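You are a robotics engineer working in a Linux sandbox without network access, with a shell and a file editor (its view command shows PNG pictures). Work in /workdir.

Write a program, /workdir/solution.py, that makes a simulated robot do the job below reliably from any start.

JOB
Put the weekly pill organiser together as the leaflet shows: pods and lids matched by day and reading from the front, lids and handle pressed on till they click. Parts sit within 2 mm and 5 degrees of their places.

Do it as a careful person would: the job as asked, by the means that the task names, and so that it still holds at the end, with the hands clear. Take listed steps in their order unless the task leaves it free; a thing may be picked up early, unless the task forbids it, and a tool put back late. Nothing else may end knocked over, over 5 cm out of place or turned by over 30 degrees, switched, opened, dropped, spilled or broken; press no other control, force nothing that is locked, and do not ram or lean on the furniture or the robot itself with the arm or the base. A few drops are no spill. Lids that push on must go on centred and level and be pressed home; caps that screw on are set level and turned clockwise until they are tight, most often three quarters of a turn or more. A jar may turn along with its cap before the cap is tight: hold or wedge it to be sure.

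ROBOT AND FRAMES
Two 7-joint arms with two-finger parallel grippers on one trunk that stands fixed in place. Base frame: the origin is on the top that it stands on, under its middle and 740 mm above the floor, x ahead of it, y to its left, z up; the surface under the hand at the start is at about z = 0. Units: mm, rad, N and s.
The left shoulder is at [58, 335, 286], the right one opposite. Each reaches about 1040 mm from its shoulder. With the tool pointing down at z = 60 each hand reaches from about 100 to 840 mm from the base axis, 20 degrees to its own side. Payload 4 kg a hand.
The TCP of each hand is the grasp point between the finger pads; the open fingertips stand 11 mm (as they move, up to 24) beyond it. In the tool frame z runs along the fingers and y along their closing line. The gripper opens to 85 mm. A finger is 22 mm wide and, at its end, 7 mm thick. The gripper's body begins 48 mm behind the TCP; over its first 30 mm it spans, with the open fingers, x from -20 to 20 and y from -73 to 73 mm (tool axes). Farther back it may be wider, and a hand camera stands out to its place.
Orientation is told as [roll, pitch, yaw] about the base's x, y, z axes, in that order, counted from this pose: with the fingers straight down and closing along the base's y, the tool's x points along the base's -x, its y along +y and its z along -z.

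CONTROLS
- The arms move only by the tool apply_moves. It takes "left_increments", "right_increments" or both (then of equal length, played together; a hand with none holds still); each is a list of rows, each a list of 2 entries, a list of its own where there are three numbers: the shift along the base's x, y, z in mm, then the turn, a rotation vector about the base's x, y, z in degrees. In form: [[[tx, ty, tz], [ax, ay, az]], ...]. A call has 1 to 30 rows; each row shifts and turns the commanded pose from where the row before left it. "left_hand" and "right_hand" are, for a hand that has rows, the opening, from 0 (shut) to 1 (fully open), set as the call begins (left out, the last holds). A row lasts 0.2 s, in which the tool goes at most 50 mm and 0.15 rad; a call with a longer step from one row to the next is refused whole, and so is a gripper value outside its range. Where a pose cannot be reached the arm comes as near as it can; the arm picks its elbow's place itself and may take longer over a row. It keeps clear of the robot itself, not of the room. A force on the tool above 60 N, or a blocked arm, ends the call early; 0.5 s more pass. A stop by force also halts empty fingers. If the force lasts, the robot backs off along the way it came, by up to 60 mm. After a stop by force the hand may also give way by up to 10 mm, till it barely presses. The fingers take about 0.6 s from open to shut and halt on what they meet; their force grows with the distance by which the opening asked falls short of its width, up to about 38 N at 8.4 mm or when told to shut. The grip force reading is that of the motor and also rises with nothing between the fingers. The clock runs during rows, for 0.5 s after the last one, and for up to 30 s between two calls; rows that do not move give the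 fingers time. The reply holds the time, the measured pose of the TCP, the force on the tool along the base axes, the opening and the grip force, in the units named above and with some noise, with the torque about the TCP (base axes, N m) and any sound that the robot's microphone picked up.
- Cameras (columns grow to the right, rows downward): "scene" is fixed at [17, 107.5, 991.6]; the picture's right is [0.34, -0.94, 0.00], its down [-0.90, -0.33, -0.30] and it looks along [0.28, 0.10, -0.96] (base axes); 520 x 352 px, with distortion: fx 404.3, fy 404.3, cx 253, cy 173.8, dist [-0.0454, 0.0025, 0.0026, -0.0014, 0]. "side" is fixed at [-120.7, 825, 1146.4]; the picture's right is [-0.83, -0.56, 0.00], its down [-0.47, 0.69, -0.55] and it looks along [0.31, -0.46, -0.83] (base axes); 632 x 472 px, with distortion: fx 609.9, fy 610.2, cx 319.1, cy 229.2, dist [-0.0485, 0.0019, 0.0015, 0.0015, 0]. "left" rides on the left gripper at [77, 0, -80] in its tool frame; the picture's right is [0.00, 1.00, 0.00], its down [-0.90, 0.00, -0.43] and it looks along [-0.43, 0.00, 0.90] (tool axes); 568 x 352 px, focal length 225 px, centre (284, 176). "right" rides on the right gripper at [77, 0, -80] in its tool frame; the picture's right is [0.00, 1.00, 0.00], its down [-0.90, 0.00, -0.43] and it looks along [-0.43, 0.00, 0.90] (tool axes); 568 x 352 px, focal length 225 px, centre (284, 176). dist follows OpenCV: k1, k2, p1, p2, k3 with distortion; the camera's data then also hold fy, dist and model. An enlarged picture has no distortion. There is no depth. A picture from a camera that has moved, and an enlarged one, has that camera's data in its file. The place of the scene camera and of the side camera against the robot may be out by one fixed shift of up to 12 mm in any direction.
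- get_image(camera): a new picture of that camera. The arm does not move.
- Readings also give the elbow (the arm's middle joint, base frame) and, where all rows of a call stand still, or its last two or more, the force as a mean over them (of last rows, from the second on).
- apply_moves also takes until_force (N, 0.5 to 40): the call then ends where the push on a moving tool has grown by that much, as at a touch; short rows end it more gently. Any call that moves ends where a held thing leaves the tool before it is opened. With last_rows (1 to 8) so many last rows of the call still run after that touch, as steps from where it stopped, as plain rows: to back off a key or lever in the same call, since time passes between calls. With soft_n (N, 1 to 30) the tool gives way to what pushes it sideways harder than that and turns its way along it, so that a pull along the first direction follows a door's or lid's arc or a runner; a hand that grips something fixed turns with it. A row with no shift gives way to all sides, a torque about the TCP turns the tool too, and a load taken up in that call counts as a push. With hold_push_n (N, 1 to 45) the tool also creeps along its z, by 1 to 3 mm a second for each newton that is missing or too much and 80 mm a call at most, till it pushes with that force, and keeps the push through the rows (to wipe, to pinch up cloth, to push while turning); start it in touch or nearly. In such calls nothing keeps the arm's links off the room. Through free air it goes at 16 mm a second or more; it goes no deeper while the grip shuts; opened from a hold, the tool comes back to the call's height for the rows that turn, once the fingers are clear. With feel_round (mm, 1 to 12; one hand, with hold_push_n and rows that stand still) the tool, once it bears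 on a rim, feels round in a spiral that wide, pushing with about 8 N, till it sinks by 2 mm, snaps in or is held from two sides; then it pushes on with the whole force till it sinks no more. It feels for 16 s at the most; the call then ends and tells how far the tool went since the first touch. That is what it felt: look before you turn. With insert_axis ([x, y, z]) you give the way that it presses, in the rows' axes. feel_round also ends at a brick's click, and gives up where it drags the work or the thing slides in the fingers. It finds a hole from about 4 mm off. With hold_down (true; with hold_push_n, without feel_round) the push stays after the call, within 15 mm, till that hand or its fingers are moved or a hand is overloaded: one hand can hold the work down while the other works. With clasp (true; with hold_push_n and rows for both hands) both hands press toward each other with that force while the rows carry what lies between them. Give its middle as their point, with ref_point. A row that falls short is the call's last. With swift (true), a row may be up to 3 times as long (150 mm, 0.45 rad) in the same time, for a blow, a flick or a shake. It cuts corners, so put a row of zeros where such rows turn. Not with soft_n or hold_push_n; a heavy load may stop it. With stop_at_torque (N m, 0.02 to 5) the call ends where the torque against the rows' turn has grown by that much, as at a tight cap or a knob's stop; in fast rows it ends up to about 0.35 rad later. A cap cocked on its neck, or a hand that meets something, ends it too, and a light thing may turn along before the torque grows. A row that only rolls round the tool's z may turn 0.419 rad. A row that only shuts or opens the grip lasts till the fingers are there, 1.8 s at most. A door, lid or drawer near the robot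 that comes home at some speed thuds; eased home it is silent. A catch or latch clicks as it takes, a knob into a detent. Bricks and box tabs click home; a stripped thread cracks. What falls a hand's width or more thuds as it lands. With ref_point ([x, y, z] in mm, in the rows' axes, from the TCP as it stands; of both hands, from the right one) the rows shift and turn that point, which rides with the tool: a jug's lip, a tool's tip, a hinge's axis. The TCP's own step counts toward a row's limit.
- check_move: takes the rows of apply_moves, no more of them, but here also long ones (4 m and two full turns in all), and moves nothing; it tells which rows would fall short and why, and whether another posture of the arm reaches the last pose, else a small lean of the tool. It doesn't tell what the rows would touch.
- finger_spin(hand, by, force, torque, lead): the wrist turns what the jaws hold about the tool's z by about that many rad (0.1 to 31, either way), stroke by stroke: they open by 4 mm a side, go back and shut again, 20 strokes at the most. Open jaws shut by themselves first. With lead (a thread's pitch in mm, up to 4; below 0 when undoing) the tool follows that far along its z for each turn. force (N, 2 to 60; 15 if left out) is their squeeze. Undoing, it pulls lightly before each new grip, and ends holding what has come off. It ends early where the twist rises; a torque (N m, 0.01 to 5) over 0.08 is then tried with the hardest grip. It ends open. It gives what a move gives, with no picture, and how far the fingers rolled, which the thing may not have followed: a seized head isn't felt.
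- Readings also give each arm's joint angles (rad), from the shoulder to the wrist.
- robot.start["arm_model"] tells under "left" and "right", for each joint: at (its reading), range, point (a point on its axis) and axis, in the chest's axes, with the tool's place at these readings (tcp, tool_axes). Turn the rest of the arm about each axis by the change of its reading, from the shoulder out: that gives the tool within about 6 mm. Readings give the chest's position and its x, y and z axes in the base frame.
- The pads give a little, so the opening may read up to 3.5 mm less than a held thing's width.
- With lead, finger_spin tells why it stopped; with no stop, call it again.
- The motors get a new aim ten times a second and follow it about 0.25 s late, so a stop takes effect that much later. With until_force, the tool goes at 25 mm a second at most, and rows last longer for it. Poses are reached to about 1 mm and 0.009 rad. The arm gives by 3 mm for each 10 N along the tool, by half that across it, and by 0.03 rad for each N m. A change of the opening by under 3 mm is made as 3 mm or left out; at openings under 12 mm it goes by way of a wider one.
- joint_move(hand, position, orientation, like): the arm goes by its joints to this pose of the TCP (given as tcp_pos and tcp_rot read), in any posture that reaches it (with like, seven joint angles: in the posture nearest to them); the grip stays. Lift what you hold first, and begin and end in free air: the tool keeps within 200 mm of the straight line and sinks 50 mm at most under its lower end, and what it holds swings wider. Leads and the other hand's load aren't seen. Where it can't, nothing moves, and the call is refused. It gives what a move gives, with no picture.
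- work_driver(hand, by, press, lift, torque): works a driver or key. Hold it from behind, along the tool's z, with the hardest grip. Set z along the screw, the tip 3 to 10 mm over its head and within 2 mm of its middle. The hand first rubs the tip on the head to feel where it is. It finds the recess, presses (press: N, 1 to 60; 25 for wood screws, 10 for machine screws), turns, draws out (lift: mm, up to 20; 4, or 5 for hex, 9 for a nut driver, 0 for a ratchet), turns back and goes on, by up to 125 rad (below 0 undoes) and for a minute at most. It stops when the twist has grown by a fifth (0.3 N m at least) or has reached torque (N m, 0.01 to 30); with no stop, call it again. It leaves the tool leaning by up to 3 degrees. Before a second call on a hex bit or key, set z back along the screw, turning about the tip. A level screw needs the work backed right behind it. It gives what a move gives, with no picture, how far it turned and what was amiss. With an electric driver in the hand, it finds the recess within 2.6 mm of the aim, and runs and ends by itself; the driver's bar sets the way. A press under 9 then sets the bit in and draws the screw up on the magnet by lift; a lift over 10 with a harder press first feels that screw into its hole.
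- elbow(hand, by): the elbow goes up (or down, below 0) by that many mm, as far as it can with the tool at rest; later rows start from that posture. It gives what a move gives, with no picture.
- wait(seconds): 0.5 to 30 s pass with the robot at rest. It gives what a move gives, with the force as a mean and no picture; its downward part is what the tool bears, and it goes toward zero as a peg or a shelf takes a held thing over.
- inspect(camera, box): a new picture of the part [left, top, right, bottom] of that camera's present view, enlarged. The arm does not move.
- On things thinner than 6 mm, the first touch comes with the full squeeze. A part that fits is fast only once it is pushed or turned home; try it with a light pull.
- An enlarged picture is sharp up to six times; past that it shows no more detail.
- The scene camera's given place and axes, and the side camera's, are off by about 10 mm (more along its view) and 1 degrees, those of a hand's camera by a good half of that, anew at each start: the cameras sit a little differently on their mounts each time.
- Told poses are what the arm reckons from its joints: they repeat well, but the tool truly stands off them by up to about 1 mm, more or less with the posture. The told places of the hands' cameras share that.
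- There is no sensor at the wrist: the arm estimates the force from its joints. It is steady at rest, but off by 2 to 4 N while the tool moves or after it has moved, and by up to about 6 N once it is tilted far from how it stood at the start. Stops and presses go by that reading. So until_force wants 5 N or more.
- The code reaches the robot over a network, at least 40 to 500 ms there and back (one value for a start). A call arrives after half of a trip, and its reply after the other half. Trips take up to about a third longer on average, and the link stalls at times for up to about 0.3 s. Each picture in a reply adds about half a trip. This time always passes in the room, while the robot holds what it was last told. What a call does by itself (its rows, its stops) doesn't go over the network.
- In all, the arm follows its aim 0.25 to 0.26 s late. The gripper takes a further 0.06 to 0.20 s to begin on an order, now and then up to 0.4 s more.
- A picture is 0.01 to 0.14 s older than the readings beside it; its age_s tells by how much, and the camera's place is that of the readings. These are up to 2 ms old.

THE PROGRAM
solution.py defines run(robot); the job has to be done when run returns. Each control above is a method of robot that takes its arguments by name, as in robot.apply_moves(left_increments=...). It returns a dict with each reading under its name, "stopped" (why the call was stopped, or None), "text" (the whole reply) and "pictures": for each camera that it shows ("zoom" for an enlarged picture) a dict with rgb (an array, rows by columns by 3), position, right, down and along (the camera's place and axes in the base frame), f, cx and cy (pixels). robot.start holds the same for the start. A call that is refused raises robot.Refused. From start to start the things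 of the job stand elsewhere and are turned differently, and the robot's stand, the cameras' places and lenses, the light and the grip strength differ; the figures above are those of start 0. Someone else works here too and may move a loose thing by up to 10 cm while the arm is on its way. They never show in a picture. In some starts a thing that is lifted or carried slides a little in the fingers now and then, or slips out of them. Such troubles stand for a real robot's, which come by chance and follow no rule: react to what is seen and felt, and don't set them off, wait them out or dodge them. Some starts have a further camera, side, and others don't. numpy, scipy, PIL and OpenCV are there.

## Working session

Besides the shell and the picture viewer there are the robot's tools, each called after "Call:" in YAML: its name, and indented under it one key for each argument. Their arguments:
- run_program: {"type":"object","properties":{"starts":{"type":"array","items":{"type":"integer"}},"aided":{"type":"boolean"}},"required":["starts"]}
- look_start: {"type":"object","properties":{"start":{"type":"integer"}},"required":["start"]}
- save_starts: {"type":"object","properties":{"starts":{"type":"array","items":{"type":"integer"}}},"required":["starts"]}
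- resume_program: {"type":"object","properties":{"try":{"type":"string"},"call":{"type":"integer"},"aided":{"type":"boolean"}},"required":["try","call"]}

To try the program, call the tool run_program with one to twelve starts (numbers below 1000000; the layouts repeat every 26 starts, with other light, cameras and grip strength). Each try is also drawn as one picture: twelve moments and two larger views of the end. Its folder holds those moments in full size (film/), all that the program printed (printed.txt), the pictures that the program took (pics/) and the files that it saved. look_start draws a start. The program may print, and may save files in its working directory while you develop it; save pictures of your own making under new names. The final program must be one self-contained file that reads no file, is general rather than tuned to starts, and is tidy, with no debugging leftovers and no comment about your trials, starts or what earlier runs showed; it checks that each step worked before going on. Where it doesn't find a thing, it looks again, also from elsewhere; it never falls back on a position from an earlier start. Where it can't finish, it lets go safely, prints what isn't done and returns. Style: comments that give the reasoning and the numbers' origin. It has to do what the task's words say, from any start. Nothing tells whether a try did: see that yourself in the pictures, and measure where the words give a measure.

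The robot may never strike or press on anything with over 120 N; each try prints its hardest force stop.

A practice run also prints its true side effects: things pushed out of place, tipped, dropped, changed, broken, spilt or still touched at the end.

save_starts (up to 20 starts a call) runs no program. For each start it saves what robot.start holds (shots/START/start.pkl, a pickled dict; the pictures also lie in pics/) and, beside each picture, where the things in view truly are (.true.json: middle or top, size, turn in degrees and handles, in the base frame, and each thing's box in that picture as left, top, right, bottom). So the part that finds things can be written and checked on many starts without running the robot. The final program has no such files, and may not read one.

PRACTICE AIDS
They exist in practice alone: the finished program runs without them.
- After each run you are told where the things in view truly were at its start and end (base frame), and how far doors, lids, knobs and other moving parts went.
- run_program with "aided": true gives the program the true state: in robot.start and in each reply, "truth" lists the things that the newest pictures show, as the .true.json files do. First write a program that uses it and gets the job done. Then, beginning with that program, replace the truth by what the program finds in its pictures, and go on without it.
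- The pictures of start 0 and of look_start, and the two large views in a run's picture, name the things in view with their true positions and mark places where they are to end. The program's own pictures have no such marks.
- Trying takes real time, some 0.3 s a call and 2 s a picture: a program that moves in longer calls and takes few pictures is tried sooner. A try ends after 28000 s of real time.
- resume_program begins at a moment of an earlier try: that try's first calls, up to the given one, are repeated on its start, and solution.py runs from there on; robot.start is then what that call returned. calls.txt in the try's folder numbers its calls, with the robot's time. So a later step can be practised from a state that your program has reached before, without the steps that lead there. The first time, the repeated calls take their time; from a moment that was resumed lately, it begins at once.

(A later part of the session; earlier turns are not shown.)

```bash
cd /workdir; ls; ls dev; wc -l dev/src/*
```

```text
dev
pics
runs
shots
solution.py
start0
a.png
b.png
brief.sh
build.sh
cal.pkl
close.pkl
col.py
debug.py
ed.py
explib.py
fails.py
ffshow.py
fftest.py
geo1.py
held.py
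layouts.png
lib.py
m0.png
m1.png
m2.png
mont.py
plot.py
rep.py
show.py
src
src_012
src_015
t1.py
t10.py
t11.py
t2.py
t3.py
t4.py
t5.py
t6.py
t7.py
t8.py
t9.py
tile.py
truth.py
vis.py
why.py
  140 dev/src/10_base.py
  168 dev/src/20_parts.py
  595 dev/src/30_vision.py
   77 dev/src/40_room.py
  227 dev/src/50_arm.py
  146 dev/src/60_bench.py
  205 dev/src/65_plan.py
  426 dev/src/70_job.py
 1984 total
```

```bash
cd /workdir/dev; cat src/10_base.py src/20_parts.py
```

```text
"""Puts the weekly pill organiser together: pods, then lids, then the handle.

The hand cameras survey the table and are calibrated on the caddy. Each part is
found by its colour and shape, its front is read from its print, and its pose is
fitted to its edges. Just before it goes in, the part and its place are measured
in one picture, so that what is left of the camera's and the arm's errors
cancels. Depth and a last picture tell that a pod is home; lids and handle click.

Units are mm, rad and N. A pose is a 4 x 4 matrix in the base frame.
"""
import itertools
import re
from collections import Counter, namedtuple
from contextlib import suppress
from functools import cached_property, lru_cache

import cv2
import numpy as np
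from scipy import ndimage
from scipy.spatial.transform import Rotation

DEG = np.pi / 180
X, Y, Z = np.eye(3)


class Trouble(Exception):
    """A step did not work; the message says what was seen or felt."""


class FellShort(Trouble):
    """An arm ended its move early so as to keep clear of the robot itself."""


# ------------------------------------------------------------------ geometry

def unit(v):
    return v / np.maximum(np.linalg.norm(v, axis=-1, keepdims=True), 1e-9)


def wrap(angle):
    return (angle + np.pi) % (2 * np.pi) - np.pi


def turn(rotvec):
    return cv2.Rodrigues(np.array(rotvec, float))[0]


def rotvec_of(matrix):
    return Rotation.from_matrix(matrix[:3, :3]).as_rotvec()


def frame(position=(0, 0, 0), rotation=np.eye(3)):
    pose = np.eye(4)
    pose[:3, :3], pose[:3, 3] = rotation, position
    return pose


def flat(x, y, z=0.0, yaw=0.0):
    return frame((x, y, z), turn(yaw * Z))


def inverse(pose):
    return frame(-pose[:3, :3].T @ pose[:3, 3], pose[:3, :3].T)


def apply(pose, points):
    return np.asarray(points) @ pose[:3, :3].T + pose[:3, 3]


def shifted(pose, by):
    return frame(pose[:3, 3] + by, pose[:3, :3])


def yaw_of(pose):
    return np.arctan2(pose[1, 0], pose[0, 0])


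def nearest_axis(v):
    return np.sign(v) * (np.arange(3) == np.abs(v).argmax())


def levelling(up):
    """The least rotation that takes a direction straight up."""
    axis = np.cross(up, Z)
    return turn(unit(axis if axis.any() else Y) * np.arctan2(np.linalg.norm(axis), up[2]))


def gap(a, b):
    """The distance and the angle between two poses."""
    return np.linalg.norm(a[:3, 3] - b[:3, 3]), np.linalg.norm(rotvec_of(inverse(a) @ b))


def cheapest(options):
    """The options that aren't ruled out, by their cost, which comes first in each."""
    return sorted((option for option in options if option[0] < np.inf), key=lambda o: o[0])


def grid(*axes):
    """All combinations of the axes' values, with the coordinates last."""
    return np.stack(np.meshgrid(*axes, indexing="ij"), -1).astype(float)


def box(x, y, z):
    """A box as its low and high corner; a single number is a half width."""
    return np.array([(-s, s) if np.isscalar(s) else sorted(s) for s in (x, y, z)], float).T


def corners(block):
    return grid(*block.T).reshape(-1, 3)


def box_distance(block, points):
    """Distance of points from a box, negative inside it."""
    out = np.maximum(block[0] - points, points - block[1])
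    return np.linalg.norm(np.maximum(out, 0), axis=-1) + np.minimum(out.max(-1), 0)


def skin(blocks, spacing):
    """Points all over the faces of boxes."""
    points = []
    for block in blocks:
        counts = np.ceil(np.ptp(block, axis=0) / spacing).astype(int) + 1
        cloud = grid(*map(np.linspace, block[0], block[1], counts)).reshape(-1, 3)
        points.append(cloud[box_distance(block, cloud) > -0.01])
    return np.concatenate(points)


def first_hit(pose, blocks, eye, points, grow=0.0):
    """Where the rays from the eye meet the boxes: 1 at the point, inf if never."""
    back = inverse(pose)
    start = apply(back, eye)
    rays = apply(back, points) - start
    rays[rays == 0] = 1e-9
    nearest = np.full(len(rays), np.inf)
    for low, high in blocks:
        a, b = (low - grow - start) / rays, (high + grow - start) / rays
        enter, leave = np.minimum(a, b).max(1), np.maximum(a, b).min(1)
        nearest = np.where((enter < leave) & (leave > 0), np.minimum(nearest, enter), nearest)
    return nearest

# -------------------------------------------------------------------- shapes

DAYS = ("MON", "TUE", "WED", "THU", "FRI", "SAT", "SUN")
# The leaflet's day colours, red to pink: hue, and the least saturation left under glare.
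HUES = np.array([0, 25, 53, 125, 215, 264, 339]) * DEG
HUE_SPREAD = np.array([11, 13, 15, 22, 20, 24, 11]) * DEG
PALEST = np.array([0.14, 0.18, 0.13, 0.12, 0.12, 0.08, 0.055])
HANDLE_GREY = -0.019 - 0.017j  # a little bluer than the caddy's white

# The parts as boxes, from the middle of the underside. Their front faces -y.
SHAPES = {
    "caddy": [box(148, 36, (0, 17))],
    "pod": [box(16, 25, (0, 28))],
    "lid": [box(16, 25, (5, 13)), box(13, 22, (0, 5))],
    "handle": [box(142, 10, (56, 64)), box((134, 142), 10, (0, 56)),
               box((-142, -134), 10, (0, 56))],
}
EDGE_RADIUS = {"caddy": 1, "pod": 1, "lid": 1, "handle": 3}
BAY_PITCH, BAY_Y = 36, 6
SEAT_HEIGHT = {"pod": 5, "lid": 28, "handle": 5}  # of the underside, in the caddy
LABELS = [box(15.9, (-33.2, -21.55), (17, 17)) + X * BAY_PITCH * (day - 3) for day in range(7)]
POD_MOUTH = box(13.7, 22.7, (27.5, 27.5))

# The robot's own fixed parts: the arms' columns; the camera stand's foot, post, plate and pole.
TRUNK = [box((14, 106), (284, 376), (0, 340)), box((14, 106), (-376, -284), (0, 340)),
         box(47, 47, (0, 35)), box(25, 25, (35, 85)), box(80, 25, (85, 115)),
         box((-110, 20), 25, (115, 400))]


def tip_reach(opening):
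    """How far the fingertips stand beyond the TCP: they swing forward as they shut."""
    return np.interp(opening, [20, 50, 62, 85], [24, 21, 19, 13.5])


def finger_boxes(opening):
    """The two pads, pad holders and links, and the linkage behind them, in the tool's frame."""
    half, tip = opening / 2, tip_reach(opening)
    return [box(width, (side * half, side * (half + thick)), (tip - back, tip - front))
            for width, thick, back, front in ((11, 7.5, 7, 0), (11, 14, 36, 7), (18, 27, 70, 36))
            for side in (1, -1)] + [box(20, 64 + opening / 9, (-100, -48))]


WRIST = box(46, 46, (-300, -72))  # round, and the gripper's body with it
HAND_CAMERA = box((55, 102), 24, (-120, -72))


@lru_cache
def edges_of(kind):
    """Points along a shape's edges, each with the normals of the two faces that meet there."""
    rows = []
    for block in SHAPES[kind]:
        middle, half = block.mean(0), np.ptp(block, axis=0) / 2
        for along, a, b in ((X, Y, Z), (Y, X, Z), (Z, X, Y)):
            reach = half @ along - 2.5
            steps = np.linspace(-reach, reach, min(int(reach / (3 if along[2] else 1.3)), 48))
            rows += [(middle + half * (first + second) + s * along, first, second)
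                     for first in (a, -a) for second in (b, -b) for s in steps]
    return np.array(rows).transpose(1, 0, 2)


@lru_cache
def marks_of(kind):
    """Points round the darker patches on a shape's top, with the direction into the patch."""
    rows = []
    for patch in {"caddy": LABELS, "pod": [POD_MOUTH]}.get(kind, []):
        middle, half = patch.mean(0), np.ptp(patch, axis=0) / 2
        for along, out in ((X, Y), (X, -Y), (Y, X), (Y, -X)):
            rows += [(middle + half * (out + s * along), -out) for s in np.linspace(-0.7, 0.7, 7)]
    return np.reshape(rows, (-1, 2, 3)).transpose(1, 0, 2)


class Part:
    """A part of the organiser. Its pose rides with its carrier: a hand, the caddy or none."""

    def __init__(self, kind, day=None):
        self.kind, self.day = kind, day
        self.name = kind if day is None else f"{DAYS[day]} {kind}"
        self.boxes = SHAPES[kind]
        self.bounds = np.array([np.min(self.boxes, (0, 1)), np.max(self.boxes, (0, 1))])
        self.middle = self.bounds.mean(0)
        self.seat = flat(0 if day is None else BAY_PITCH * (day - 3), BAY_Y,
                         SEAT_HEIGHT.get(kind, 0))
        self.carrier = None
        self.local = None
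        self.in_doubt = True
        self.was_read = False

    @property
    def pose(self):
        return self.carrier.pose @ self.local if self.carrier else self.local

    @pose.setter
    def pose(self, pose):
        self.local = inverse(self.carrier.pose) @ pose if self.carrier else pose

    @property
    def centre(self):
        return apply(self.pose, self.middle)

    @property
    def up(self):
        """Its own axis that points most nearly up."""
        return nearest_axis(self.pose[2, :3])

    @property
    def lies_flat(self):
        distance, angle = gap(self.pose, self.grounded(self.pose))
        return distance < 3 and angle < 1 * DEG

    @property
    def stands(self):
        return self.lies_flat and self.up[2] == 1

    def grounded(self, pose):
        """The nearest pose in which it lies flat on the table."""
        rotation = levelling(pose[:3, :3] @ nearest_axis(pose[2, :3])) @ pose[:3, :3]
        pose = frame(apply(pose, self.middle) - rotation @ self.middle, rotation)
        return shifted(pose, -Z * apply(pose, corners(self.bounds))[:, 2].min())

    def surroundings(self, margin):
        """The corners of a box that holds it with a margin."""
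        return apply(self.pose, corners(self.bounds + [[-margin], [margin]]))

    def lose(self):
        self.hand_to(None)
        self.in_doubt, self.was_read = True, False

    def hand_to(self, carrier):
        pose = self.pose
        self.carrier = carrier
        self.pose = pose

    def distance(self, points):
        local = apply(inverse(self.pose), points)
        return np.min([box_distance(block, local) for block in self.boxes], 0)

    def outline(self, eye):
        """The sharp edges seen from the eye, in the part's frame.

        Gives points, tangents, outward normals and whether the edge is a ridge: a step
        from the lit top to a darker face of the part itself.
        """
        pose = self.pose
        eye, up = apply(inverse(pose), eye), pose[2, :3]
        points, first, second = edges_of(self.kind)
        rays, corner, tangents = eye - points, first + second, np.cross(first, second)
        faces = ((rays * first).sum(1) > 0).astype(int) + ((rays * second).sum(1) > 0)
        ridge = (faces == 2) & (corner @ up > 0.7) & (self.kind != "lid")
        outward = unit(np.cross(tangents, rays))
        side = corner - (corner @ up)[:, None] * up
        outward = np.where(ridge[:, None], unit(side + 0.3 * up),
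                           outward * np.sign((outward * corner).sum(1))[:, None])
        points = points + EDGE_RADIUS[self.kind] * (outward - corner)
        outward[ridge] = side[ridge]
        # A wall fades into its own shadow where it stands on something.
        heights = apply(pose, points)[:, 2]
        shown = ((faces == 1) | ridge) & (heights > 3)
        if self.kind == "handle":  # its sides are too dark to have a colour
            shown &= corner @ up > 0.7
        shown &= first_hit(np.eye(4), self.boxes, eye, points + 0.6 * corner) > 1
        rows = [points[shown], tangents[shown], outward[shown], ridge[shown]]
        if up[2] > 0.7:
            points, inward = marks_of(self.kind)
            marks = points, np.cross(inward, Z), inward, np.ones(len(points), bool)
            rows = [np.concatenate(pair) for pair in zip(rows, marks)]
        return rows
```

```bash
cd /workdir/dev; cat src/30_vision.py
```

```text
# ------------------------------------------------------------------ pictures

def chroma_of(rgb):
    """Colour without brightness, as a complex number: angle is hue, size is saturation."""
    r, g, b = np.moveaxis(rgb, -1, 0)
    return (r - (g + b) / 2 + 0.866j * (g - b)) / (r + g + b + 12)  # 12 quiets the dark's grain


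def dayness(chroma, day):
    """How clearly a colour is the day's: above 1 it is, below 0 its hue is another."""
    turned = chroma * np.exp(-1j * HUES[day])
    return np.minimum(turned.real / PALEST[day],
                      2 - np.abs(np.angle(turned)) / HUE_SPREAD[day])


def likeness(part, chroma):
    """How much a colour is the part's, from 0 to 1."""
    if part.kind == "handle":
        return np.clip(1.25 - np.abs(chroma - HANDLE_GREY) / 0.04, 0, 1)
    return np.clip(dayness(chroma, part.day) - 0.2, 0, 1)


def sample(image, pixels, smooth=True):
    """The image's values at (column, row) positions."""
    rows, columns = pixels[..., 1], pixels[..., 0]
    if image.ndim == 3:
        return np.stack([sample(image[..., c], pixels) for c in range(3)], -1)
    if smooth:
        return ndimage.map_coordinates(image, [rows, columns], order=1, mode="nearest")
    return image[np.clip(rows + 0.5, 0, image.shape[0] - 1).astype(int),
                 np.clip(columns + 0.5, 0, image.shape[1] - 1).astype(int)]


class Camera:
    """What is learnt about one camera."""

    def __init__(self):
        self.error = np.eye(4)  # its true pose in its told frame
        self.white = 0j  # its colour cast
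        self.table = None  # the colour in which it shows the table


class View:
    """A picture, with the hand that carries the camera if there is one."""

    def __init__(self, picture, camera, arm=None):
        self.picture, self.camera = picture, camera
        axes = np.c_[picture["right"], picture["down"], picture["along"]]
        self.told = frame(picture["position"], Rotation.from_matrix(axes).as_matrix())
        self.focal = picture["f"]
        self.centre = np.array([picture["cx"], picture["cy"]]) - 0.5  # as a pixel's index
        self.size = np.array(picture["rgb"].shape[1::-1])
        self.fingers = None
        if arm:
            self.place_fingers(arm.pose, arm.opening)

    @property
    def pose(self):
        return self.told @ self.camera.error

    @property
    def eye(self):
        return self.pose[:3, 3]

    @cached_property
    def rgb(self):
        return np.asarray(self.picture["rgb"], np.float32)

    @cached_property
    def tinted(self):
        return chroma_of(cv2.GaussianBlur(self.rgb, (0, 0), 0.7)).astype(np.complex64)

    @property
    def chroma(self):
        return self.tinted - self.camera.white

    def place_fingers(self, tool, opening):
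        self.fingers = tool, finger_boxes(opening + 5)  # so that they don't hide what they hold

    def moved(self, tool, opening):
        """This camera's view, without a picture, with the hand at another pose."""
        view = View(self.picture, self.camera)
        view.told = tool @ inverse(self.fingers[0]) @ self.told
        view.place_fingers(tool, opening)
        return view

    def project(self, points):
        local = apply(inverse(self.pose), points)
        return self.centre + self.focal * local[..., :2] / np.maximum(local[..., 2:], 1e-3)

    def scale_at(self, point):
        """Pixels to the mm."""
        return self.focal / apply(inverse(self.pose), point)[2]

    def on_plane(self, pixels, height):
        """Where the pixels' rays meet a level plane."""
        slopes = (np.asarray(pixels) - self.centre) / self.focal
        rays = slopes @ self.pose[:3, :2].T + self.pose[:3, 2]
        return self.eye + rays * (height - self.eye[2]) / np.minimum(rays[..., 2:], -1e-3)

    def frames(self, pixels, border=3):
        return ((pixels >= border) & (pixels <= self.size - 1 - border)).all(-1)

    def sees(self, points, things=()):
        """Which points are in the picture and not behind the robot or the things."""
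        seen = self.frames(self.project(points))
        blinds = [(np.eye(4), TRUNK)] + [(t.pose, t.boxes) for t in things]
        for pose, blocks in blinds + ([self.fingers] if self.fingers else []):
            seen &= first_hit(pose, blocks, self.eye, points, 1.0) > 1
        return seen

    def blobs(self, day, gain=1):
        """The pixels of each patch of a day's colour; gain admits paler ones."""
        mask = (dayness(gain * self.chroma, day) > 1).astype(np.uint8)
        count, labels, stats, _ = cv2.connectedComponentsWithStats(mask)
        return [np.argwhere(labels[y:y + h, x:x + w] == i)[:, ::-1] + (x, y)
                for i, (x, y, w, h, area) in enumerate(stats) if i and area >= 12]

    def table_mask(self):
        """The pixels that show bare table."""
        rgb = cv2.GaussianBlur(self.rgb, (0, 0), 1.3)
        chroma = chroma_of(rgb)
        if self.camera.table is None:  # the commonest colour just ahead of the robot
            floor = grid(np.arange(0, 450, 12), np.arange(-600, 600, 24), [0]).reshape(-1, 3)
            colours = sample(chroma, self.project(floor[self.sees(floor)]), False)
            if len(colours) < 100:
                return np.zeros(chroma.shape, bool)
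            alike = np.abs(colours[:, None] - colours) < 0.012
            self.camera.table = colours[alike[alike.sum(1).argmax()]].mean()
        # Shade and glare change its saturation more than its hue.
        off = (chroma - self.camera.table) * np.exp(-1j * np.angle(self.camera.table))
        mask = (np.hypot((off.real - 0.006) / 0.03, off.imag / 0.019) < 1) & (rgb.max(-1) > 30)
        labels, _ = ndimage.label(cv2.medianBlur(mask.astype(np.uint8), 5))
        return (np.bincount(labels.ravel()) > 1500)[labels] & (labels > 0)


# ------------------------------------------------------------- fitting edges

class Edges:
    """Where a picture shows a part's outline, searched within `reach` mm of the model's."""

    def __init__(self, part, view, things, reach):
        self.part, self.view = part, view
        pose = part.pose
        points, tangents, outward, ridge = part.outline(view.eye)
        others = [t for t in things if t is not part]
        seen = view.sees(apply(pose, points), others)
        for twin in others:  # no edge shows against the same colour
            if part.day is not None and twin.day == part.day:
                seen &= ridge | np.isinf(first_hit(twin.pose, twin.boxes, view.eye,
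                                                   apply(pose, points + 1.5 * outward)))
        self.points, self.ridge = points[seen], ridge[seen]
        pixels, ahead, beyond = (view.project(apply(pose, (points + step)[seen]))
                                 for step in (0, tangents, outward))
        along = unit(ahead - pixels)
        across = along[:, ::-1] * (1, -1)
        scale = ((beyond - pixels) * across).sum(1)
        self.normals, self.scale = across * np.sign(scale)[:, None], np.abs(scale)
        # An enlarged picture keeps some of the lens's blur, so its profiles are spread wider.
        step = 0.5 * max(1.0, view.focal / 450) ** 0.5
        limit = np.maximum(reach * self.scale, 2.0)
        count = int(limit.max(initial=0) / step) + 6
        offsets = np.arange(-count, count + 1) * step
        lines = pixels[:, None] + offsets[:, None] * self.normals[:, None]
        spread = (along * np.clip(0.7 * self.scale, 1, 4)[:, None])[:, None]
        rgb = np.mean([sample(view.rgb, lines + k * spread) for k in (-1, 0, 1)], 0)
        strength, self.trust = self.profile(rgb)
        before, after = np.roll(strength, 1, 1), np.roll(strength, -1, 1)
        peaks = (strength > np.maximum(before, after)) & (np.abs(offsets) <= limit[:, None])
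        exact = offsets + step * 0.5 * (after - before) / np.maximum(2 * strength - before - after, 1e-6)
        best = np.argsort(-strength * peaks, 1)[:, :4]
        self.offsets, strength, self.trust = (np.take_along_axis(values * peaks, best, 1)
                                              for values in (exact, strength, self.trust))
        self.weights = (strength > 1) * self.trust * np.minimum(0.4 + strength / 10, 1)
        # Half a pixel of noise; a rounded edge shifts with the light by 0.2 to 0.3 mm.
        self.scatter = np.hypot(0.5, np.where(self.ridge, 0.3, 0.2) * self.scale)
        self.origins = pixels
        self.choose(np.zeros(len(pixels), int))

    def profile(self, rgb):
        """The edge strength along the profiles (above 1 counts), and how far to trust it."""
        def fall(values, width=1.2):
            return -ndimage.gaussian_filter1d(values, width, axis=1, order=1, mode="nearest")

        if self.part.kind == "caddy":  # white is the only colour with no weak channel
            white = rgb.min(-1)
            return fall(white) / (0.02 * white.max(1, keepdims=True) + 0.5), np.ones(white.shape)
        own = likeness(self.part, chroma_of(ndimage.gaussian_filter1d(rgb, 1.2, axis=1))
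                       - self.view.camera.white)
        # Colour tells which edge it is; the sharper step in brightness tells where. Glossy
        # walls mirror other colours, so a step alone counts too, by half.
        leaving = np.clip(fall(own, 3) * 12 - 0.4, 0, 1)
        border = np.linalg.norm(fall(rgb), axis=-1) * (0.4 + leaving)
        ridge = fall(rgb.max(-1)) * np.roll(own, 3, axis=1)
        inner = self.ridge[:, None]
        return np.where(inner, ridge, border), np.where(inner, 1, np.minimum(0.5 + leaving, 1))

    def choose(self, which):
        """Settles on one of each point's candidate edges."""
        index = np.arange(len(which)), which
        self.pixels = self.origins + self.offsets[index][:, None] * self.normals
        self.found = self.weights[index] > 0
        self.credit = self.trust[index][self.found]

    def shift_from(self, pixels):
        """How far the model's points now lie outward of these pixels."""
        return ((self.view.project(apply(self.part.pose, self.points)) - pixels) * self.normals).sum(1)

    def misses(self):
        return (self.shift_from(self.pixels) / self.scatter)[self.found]


def settle(edges, unknown, reach):
    """Chooses the candidate edges that one pose explains best, trying from many poses."""
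    setter, sizes = unknown
    steps = np.diag(sizes)[np.flatnonzero(sizes)]
    slopes = []
    for step in steps / 100:
        setter(frame(step[:3], turn(step[3:])))
        slopes.append(100 * np.concatenate([e.shift_from(e.origins) / e.scatter for e in edges]))
    setter(np.eye(4))
    slopes = np.array(slopes)
    offsets = np.concatenate([e.offsets / e.scatter[:, None] for e in edges])
    weights = np.concatenate([e.weights * min(1, 30 / (len(e.points) + 1)) for e in edges])
    per_mm = np.concatenate([e.scale / e.scatter for e in edges])
    # The starts are spread so that they move the outline by up to the reach.
    starts = np.random.default_rng(0).normal(size=(int(20 * reach), len(steps)))
    moved = np.abs(starts @ slopes / per_mm).max(1, initial=1e-6)
    starts *= (np.linspace(0, reach, len(starts)) / moved)[:, None]
    for slack in (4, 3, 2, 1.5, 1, 1):
        shifts = (starts @ slopes)[..., None]
        support = weights / (1 + ((offsets - shifts) / slack) ** 2 / 2) ** 2
        scores = support.max(-1).sum(1) - 0.2 * (starts ** 2).sum(1)
        normal = (slopes * support.sum(-1)[:, None]) @ slopes.T + np.eye(len(steps))
        starts = np.linalg.solve(normal, ((support * offsets).sum(-1) @ slopes.T)[..., None])[..., 0]
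    choices = support[scores.argmax()].argmax(-1)
    for e, which in zip(edges, np.split(choices, np.cumsum([len(e.points) for e in edges]))):
        e.choose(which)


def solve(edges, unknowns, slack=1.0):
    """Robust Gauss-Newton. An unknown is (setter, expected size of its six corrections)."""
    sizes = np.concatenate([size for _, size in unknowns]).astype(float)
    free = np.flatnonzero(sizes)
    # Neighbouring points share their errors: a picture counts as about 30 measurements.
    worth = np.concatenate([np.full(e.found.sum(), min(1, 30 / (e.found.sum() + 1)))
                            for e in edges])

    def misses(values):
        full = np.zeros(len(sizes))
        full[free] = values * sizes[free]
        for (setter, _), step in zip(unknowns, full.reshape(-1, 6)):
            setter(frame(step[:3], turn(step[3:])))
        return np.concatenate([e.misses() for e in edges])

    values, basis = np.zeros(len(free)), np.eye(len(free))
    now = np.concatenate([e.misses() for e in edges])
    for _ in range(2):
        start = misses(values)
        slopes = np.array([misses(values + 1e-3 * b) - start for b in basis]).T / 1e-3
        for _ in range(5):
            weighted = slopes.T * worth / (1 + (now / slack) ** 2)
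            step = -np.linalg.solve(weighted @ slopes + basis, weighted @ start + values)
            now = start + slopes @ step
        values = values + step
    misses(values)


# Expected corrections of a pose: x, y, z, roll, pitch, yaw.
LYING = (10, 10, 0, 0, 0, 0.2)  # flat on the table, seen from afar
STANDING = (5, 5, 0.7, 0, 0, 0.1)  # seen close up, where the arm's 1 mm in height matters
TUMBLED = (4, 4, 4, 0.1, 0.1, 0.1)
GRIPPED = (1.5, 1, 0.3, 0, 0.004, 0.01)
SLID = (4, 1, 4, 0, 0.15, 0.01)  # between flat pads a part can only slide and pitch


def movable(part, sizes=LYING):
    """The part's pose as an unknown: corrections about its centre, in level axes."""
    across = (part.carrier or part).pose[:3, 1]  # in a hand, the closing line
    pivot = flat(*part.centre, np.arctan2(-across[0], across[1]))
    rest = inverse(pivot) @ part.pose
    return lambda change: setattr(part, "pose", pivot @ change @ rest), sizes


def colour_matches(part, views, things):
    """Whether the part's colours show where its pose puts them."""
    if part.kind == "caddy":  # its edges alone would also fit a whole bay off
        spots = [(Part("lid", day), label.mean(0) + grid([-14.5, 14.5], [-3, 3], [0]))
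                 for day, label in enumerate(LABELS)]
    else:
        low, high = part.boxes[0]
        spots = [(part, grid(*np.linspace(low + 2, high - 2, 4).T))]
    hits = []
    for view in views:
        chroma = view.chroma
        for owner, points in spots:
            points = apply(part.pose, points.reshape(-1, 3))
            points = points[view.sees(points, [t for t in things if t is not part])]
            hits += list(likeness(owner, sample(chroma, view.project(points), False)) > 0.15)
    return sum(hits) > 0.4 * len(hits)


def fit(part, views, things, sizes=LYING, reach=4):
    """Fits the part's pose to its edges. Returns the share of its outline that agrees."""
    unknown = movable(part, sizes)
    for within in (reach, 1):
        edges = [Edges(part, view, things, within) for view in views]
        settle(edges, movable(part, sizes), within)
        solve(edges, [unknown])
    hits = sum(e.credit[np.abs(e.misses()) < 2.5].sum() for e in edges)
< truncated 47 characters > a part.
    return hits / (sum(len(e.points) for e in edges) + 8) * colour_matches(part, views, things)


def fit_fallen(part, views, things, reach):
    """As fit, for a part that may lie flat on the table or rest on something else."""
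    fit(part, views, things, TUMBLED, reach)
    on_table = part.grounded(part.pose)
    lift = (apply(part.pose, corners(part.bounds)) - apply(on_table, corners(part.bounds)))[:, 2]
    if lift.max() > 7 or lift.mean() > 3.5:  # the lowest thing to rest on is a bay's floor, at 5 mm
        return fit(part, views, things, TUMBLED, 3)
    part.pose = on_table
    return fit(part, views, things, STANDING, 2)


# ------------------------------------------------------------------- finding

def guess_caddy(view, cargo=()):
    """The caddy's likeliest pose by the colours of its labels and its cargo, or None."""
    spots = []
    for day in range(7):
        for blob in view.blobs(day) + view.blobs(day, 2.5):  # from afar they blur into the white
            patch = view.on_plane(blob, 17)
            # A label is 32 x 12 mm, and makes one patch with its pod.
            if 14 < np.linalg.norm(np.ptp(patch, axis=0)) < (130 if cargo else 52):
                spots.append((day, (patch.min(0) + patch.max(0)) / 2))
    pattern = grid([-12, 0, 12], [-2, 2], [0]).reshape(-1, 3)
    marks = [(day, label.mean(0) + pattern) for day, label in enumerate(LABELS)]
    marks += [(p.day, apply(p.local, 2 * p.middle + pattern * (1, 10, 1))) for p in cargo]
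    steps = np.arange(-48, 49, 4) if cargo else [0]
    shifts = grid(steps, steps, [0]).reshape(-1, 1, 3)
    along = np.linspace(-140, 140, 15)
    body, around = (grid(along, ys, [17]).reshape(-1, 3) for ys in ([-8, 20, 33], [-52, 52]))
    masks = [dayness(2 * view.chroma, day) > 0.6 for day in range(7)]
    best, best_score = None, 0.45 * len(marks)
    for (i, a), (j, b) in itertools.combinations(spots, 2):
        if j - i < 2 or abs(np.linalg.norm(b - a) / (BAY_PITCH * (j - i)) - 1) > (0.25 if cargo else 0.1):
            continue
        pose = flat(*(a + b)[:2] / 2, 17, np.arctan2(*(b - a)[1::-1]))
        pose = pose @ frame(-(LABELS[i] + LABELS[j]).mean(0) / 2)
        scores = sum(sample(masks[day], view.project(apply(pose, points + shifts)), False).mean(1)
                     for day, points in marks)
        inside, outside = (np.median(sample(view.rgb, view.project(apply(pose, p))).min(-1))
                           for p in (body, around))
        # Its likeness on the leaflet has white all round.
        if scores.max() > best_score and (cargo or inside > 1.3 * outside):
            best, best_score = pose @ frame(shifts[scores.argmax(), 0]), scores.max()
    return best


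def find_caddy(caddy, views, things):
    """Places where the caddy may stand, as (agreement, pose)."""
    before, places = caddy.pose, []
    cargo = [t for t in things if t.carrier is caddy and t.day is not None]
    for view in views:
        if (guess := guess_caddy(view, cargo)) is not None:
            caddy.pose = guess
            fit(caddy, [view], things, reach=8)
            places.append((fit(caddy, [view], things), caddy.pose))
    caddy.pose = before
    return places


def calibrate(camera, views, caddy):
    """Finds the mounting error with which a camera's views agree on the caddy's pose.

    Returns how many of the views show the caddy.
    """
    edges, probe = [], Part("caddy")
    for view in (view for view in views if view.camera is camera):
        guess = guess_caddy(view)
        probe.pose = guess = caddy.pose if guess is None else guess
        if guess is not None and fit(probe, [view], [], (10, 10, 8, 0.02, 0.02, 0.1), 5) > 0.72:
            edges.append(Edges(probe, view, [], 1))
            edges[-1].guess = guess
    if not edges:
        return 0
    # The told mount is good to some 25 mm; a caddy seen farther off has been moved since.
    probe.pose = edges[-1].guess
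    edges = [e for e in edges if gap(e.guess, probe.pose)[0] < 45]
    camera.error = np.eye(4)
    mount = (lambda error: setattr(camera, "error", error)), (6, 6, 8, 0.01, 0.01, 0.01)
    unknowns = [mount, movable(probe, (50, 50, 0, 0, 0, 0.5))]
    solve(edges, unknowns, 20)
    solve([Edges(probe, e.view, [], 1.5) for e in edges], unknowns)
    caddy.pose, caddy.in_doubt = probe.pose, False
    ends = apply(caddy.pose, grid([-138, 138], [-26, -20, -14, 26], [17]).reshape(-1, 3))
    tints = np.concatenate([sample(e.view.tinted, e.view.project(ends[e.view.sees(ends)]), False)
                            for e in edges])
    camera.white = complex(np.median(tints.real), np.median(tints.imag))
    return len(edges)


def guess_handle(views, up=Z, lift=0):
    """A handle, with that axis up and so far off the table, where its grey bar shows best."""
    probe, step = Part("handle"), 4
    rest = probe.grounded(frame(rotation=levelling(up)) @ frame(-probe.middle))
    probe.pose = rest = shifted(rest, lift * Z)
    height = apply(rest, probe.boxes[0])[:, 2].max() - 2
    plane = grid(np.arange(-100, 760, step), np.arange(-800, 800, step), [height])[:, :, 0]
    points = plane.reshape(-1, 3)
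    grey, looks = np.zeros(len(points)), np.full(len(points), 0.3)
    for view in views:
        seen = view.sees(points)
        colours = sample(view.chroma, view.project(points), False)
        grey += seen * np.clip(1.3 - np.abs(colours - HANDLE_GREY) / 0.025, 0, 1)
        looks += seen
    grey = (grey / looks).reshape(plane.shape[:2])
    window = grid(*[np.arange(-43, 44) * step] * 2, [height])[:, :, 0]
    peaks = []
    for yaw in np.arange(0, 180 if up[2] else 360, 2) * DEG:
        out = probe.distance(apply(flat(0, 0, 0, -yaw), window))
        bar, flank = out < -1, (out > 6) & (out < 20)
        match = cv2.filter2D(grey, -1, bar / bar.sum() - flank / flank.sum())
        peaks.append((-match.max(), flat(*points[match.argmax(), :2], 0, yaw) @ rest))
    probe.pose = cheapest(peaks)[0][1]
    return probe


def find_handle(handle, views, things):
    """Places of the handle, as (agreement, pose). Once it has been seen, it may have fallen."""
    if handle.local is None:
        probe = guess_handle(views)
        return [(fit(probe, views, things, reach=6), probe.pose)]
    # It may rest on the table, on the caddy or on the lids.
    probes = [guess_handle(views, up, lift) for up in (Z, Y, -Z) for lift in (0, 17, 38)]
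    return [(fit_fallen(probe, views, things, 6), probe.pose) for probe in probes]


def guess_from(blob, view, part):
    """The upright pose in which the part's outline is most like a patch's, with the misfit."""
    angles = np.arange(24) * 15 * DEG
    ways = np.array([np.cos(angles), np.sin(angles)])
    extent = (blob @ ways).max(0) + 0.3
    points = np.concatenate([corners(block) for block in part.boxes])
    spot = view.on_plane(ways @ extent / 12, part.middle[2])
    poses = [flat(*spot[:2], 0, yaw) for yaw in np.arange(18) * 10 * DEG]
    off = (view.project([apply(pose, points) for pose in poses]) @ ways).max(1) - extent
    misfit = np.abs(off).mean(1) / view.scale_at(spot)
    return misfit.min(), poses[misfit.argmin()]


def find_coloured(part, views, things):
    """Places where a pod or lid of this colour may lie, as (agreement, pose), best first."""
    guesses = [(*guess_from(blob, view, part), view)
               for view in views for blob in view.blobs(part.day) if len(blob) >= 60]
    probe, found = Part(part.kind, part.day), []
    for misfit, pose, view in cheapest(guesses):
        near = [score for score, other in found if gap(pose, other)[0] < 15]
        if misfit < 4.5 and len(near) < 2 and max(near, default=0) < 0.7:
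            probe.pose = pose
            vacant = all(thing.distance(probe.centre) > 0 for thing in things)
            if vacant and fit(probe, [view], things, reach=5) > 0.5:
                showing = [v for v in views if v is view or v.sees(probe.centre[None])[0]]
                found.append((fit(probe, showing, things, reach=3), probe.pose))
            else:
                found.append((0.0, pose))
    return sorted(found, key=lambda place: -place[0])


# ------------------------------------------------- print, and parts that fell

def patch_of(part, view, things, xs, ys, zs):
    """The picture of a patch on the part, or None if something hides it."""
    points = apply(part.pose, grid(xs, ys, zs).reshape(len(xs), -1, 3))
    if not view.sees(points[::4, ::4].reshape(-1, 3), [t for t in things if t is not part]).all():
        return None
    pixels = view.project(points)
    own = dayness(2 * sample(view.chroma, pixels, False), part.day) > 0.5
    return sample(view.rgb, pixels) if own.mean() > 0.6 else None  # print covers up to 0.3


def front_vote(part, view, things):
    """Reads the print: +1 if the part's front is where its pose says, -1 if it is
    at the other end, 0 if the picture doesn't tell."""
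    if part.kind == "pod":  # the day stands on the upper half of the front wall alone
        toward = unit(apply(inverse(part.pose), view.eye))
        wall = patch_of(part, view, things, np.arange(-12, 12, 0.25), [25 * np.sign(toward[1])],
                        np.arange(15, 23, 0.25))
        if wall is None or abs(toward[1]) < 0.3:
            return 0
        strokes = (cv2.GaussianBlur(wall, (0, 0), 4, sigmaY=2)
                   - cv2.GaussianBlur(wall, (0, 0), 4, sigmaY=8))
        contrast = np.abs(strokes).max(-1).mean() / wall.max(-1).mean()
        return int(np.sign(toward[1])) * (int(contrast < 0.03) - int(contrast > 0.07))
    top = patch_of(part, view, things, np.arange(-7, 7, 0.25), np.linspace(-21, 21, 170), [13])
    if top is None:
        return 0
    # The front half's bold English has about twice the ink of the back half's Chinese.
    ink = []
    for half in np.split(top, 2, axis=1):
        bare = np.linspace(half[:, :8].mean(1), half[:, -8:].mean(1), 85, axis=1)
        ink.append(np.abs(half - bare)[:, 14:70].max(-1).mean())
    return 0 if max(ink) < 10 else int(ink[0] > 1.2 * ink[1]) - int(ink[1] > 1.2 * ink[0])


PLAIN = 0.03  # a bare face shows up to 0.02 of detail, a mouth or print 0.05 or more


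def detail_on_top(part, views, things):
    """How much detail shows where the pose has the mouth or print; PLAIN if it is hidden."""
    half = part.bounds[1] - (1.5 if part.kind == "pod" else 5)  # with a pod's rim, without a plug's
    points = apply(part.pose, grid(*(np.arange(-h, h, 0.5) for h in half[:2]), part.bounds[1:, 2]))
    points, details = points[:, :, 0], []
    for view in views:
        seen = view.sees(points.reshape(-1, 3), [t for t in things if t is not part])
        seen = ndimage.binary_erosion(seen.reshape(points.shape[:2]), iterations=8, border_value=1)
        if seen.mean() > 0.25 and unit(view.eye - points.mean((0, 1))) @ part.pose[:3, 2] > 0.25:
            top = sample(view.rgb, view.project(points))
            fine = cv2.GaussianBlur(top, (0, 0), 1.5) - cv2.GaussianBlur(top, (0, 0), 6)
            details.append(np.abs(fine[seen]).max(1).mean() / (top[seen].max(1).mean() + 20))
    return np.median(details) if details else PLAIN


def stray_colour(part, view, things, pixels):
    """Follows the pixels' rays to the table.

    Gives their ends, the share of the way that is free of known things, how much they have
    the part's colour, and whether its twin or label would give them that colour anyway.
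    """
    ends = view.on_plane(pixels, 0)
    free, expected = view.sees(ends).astype(float), np.zeros(len(ends), bool)
    for thing in things:
        free = np.minimum(free, first_hit(thing.pose, thing.boxes, view.eye, ends))
        alike = [LABELS[part.day]] if thing.kind == "caddy" else thing.boxes * (thing.day == part.day)
        expected |= np.isfinite(first_hit(thing.pose, alike, view.eye, ends, 1))
    return ends, free, likeness(part, sample(view.chroma, pixels, False)), expected


def stray_share(part, views, things, points):
    """How much of the part's colour, unaccounted for, two pictures show round each point."""
    shares = []
    for view in views:
        pixels = np.argwhere(likeness(part, view.chroma) > 0.3)[:, ::-1]
        _, free, own, expected = stray_colour(part, view, things, pixels)
        image = np.zeros(view.rgb.shape[:2])
        image[pixels[:, 1], pixels[:, 0]] = own * (free > 0) * np.where(expected, 0.15, 1)
        image = cv2.GaussianBlur(image, (0, 0), 9 * view.focal / view.eye[2])
        pixels = view.project(points)
        shares.append(sample(image, pixels, False) * view.frames(pixels))
    return np.sort(shares, 0)[:-1].sum(0)


def find_fallen(part, centre, views, things):
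    """The pose of a pod or lid that lies anyhow near the centre, as (agreement, pose).

    A random search covers its colour in all the pictures; then its edges are fitted.
    """
    disc = grid(*[np.arange(-44, 45, 2.2)] * 2).reshape(-1, 2)
    disc = disc[np.hypot(*disc.T) < 44]
    rays = [(np.tile(view.eye, (len(disc), 1)),
             *stray_colour(part, view, things, view.project(centre) + disc * view.scale_at(centre)))
            for view in views]
    eyes, ends, free, own, expected = map(np.concatenate, zip(*rays))
    gain = np.minimum(2 * own - 1, ~expected) / len(views)
    near = [thing for thing in things if thing.distance(centre) < 50]
    hull, rng = skin(part.boxes, 12), np.random.default_rng(0)

    def rated(position, rotation):
        pose = frame(position - rotation @ part.middle, rotation)
        points = apply(pose, hull)
        apart = min([points[:, 2].min()] + [thing.distance(points).min() for thing in near])
        covered = first_hit(pose, part.boxes, eyes, ends) < free
        return 5 * abs(apart) - gain[covered].sum(), position, rotation  # it rests on something

    tries = [rated(centre, turn(yaw * Z) @ levelling(up))
             for up in (Z, -Z, X, Y) for yaw in np.arange(6) * 30 * DEG]
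    for count, size in ((24, 6), (10, 3), (5, 1.5), (3, 0.7)):
        tries = cheapest(tries)[:count]
        for i in list(range(count)) * (1200 // count):
            step = rng.normal(size=6) * size * (rng.random(6) < 0.5)
            _, position, rotation = tries[i]
            tries[i] = cheapest([tries[i], rated(position + step[:3], turn(step[3:] / 20) @ rotation)])[0]
    _, position, rotation = cheapest(tries)[0]
    # Rolled over, it has nearly or just the same outline; only its top has any detail.
    probe, places = Part(part.kind, part.day), []
    axis = frame(part.boxes[0].mean(0))
    for roll in np.arange(0, 360, 90 if part.kind == "pod" else 180) * DEG:
        probe.pose = (frame(position - rotation @ part.middle, rotation)
                      @ axis @ frame(rotation=turn(roll * Y)) @ inverse(axis))
        agreement = fit_fallen(probe, views, things, 4)
        detail = np.log2(detail_on_top(probe, views, things) / PLAIN)
        places.append((agreement + 0.1 * np.clip(detail, -2, 1), probe.pose))
    return max(places, key=lambda place: place[0])
```

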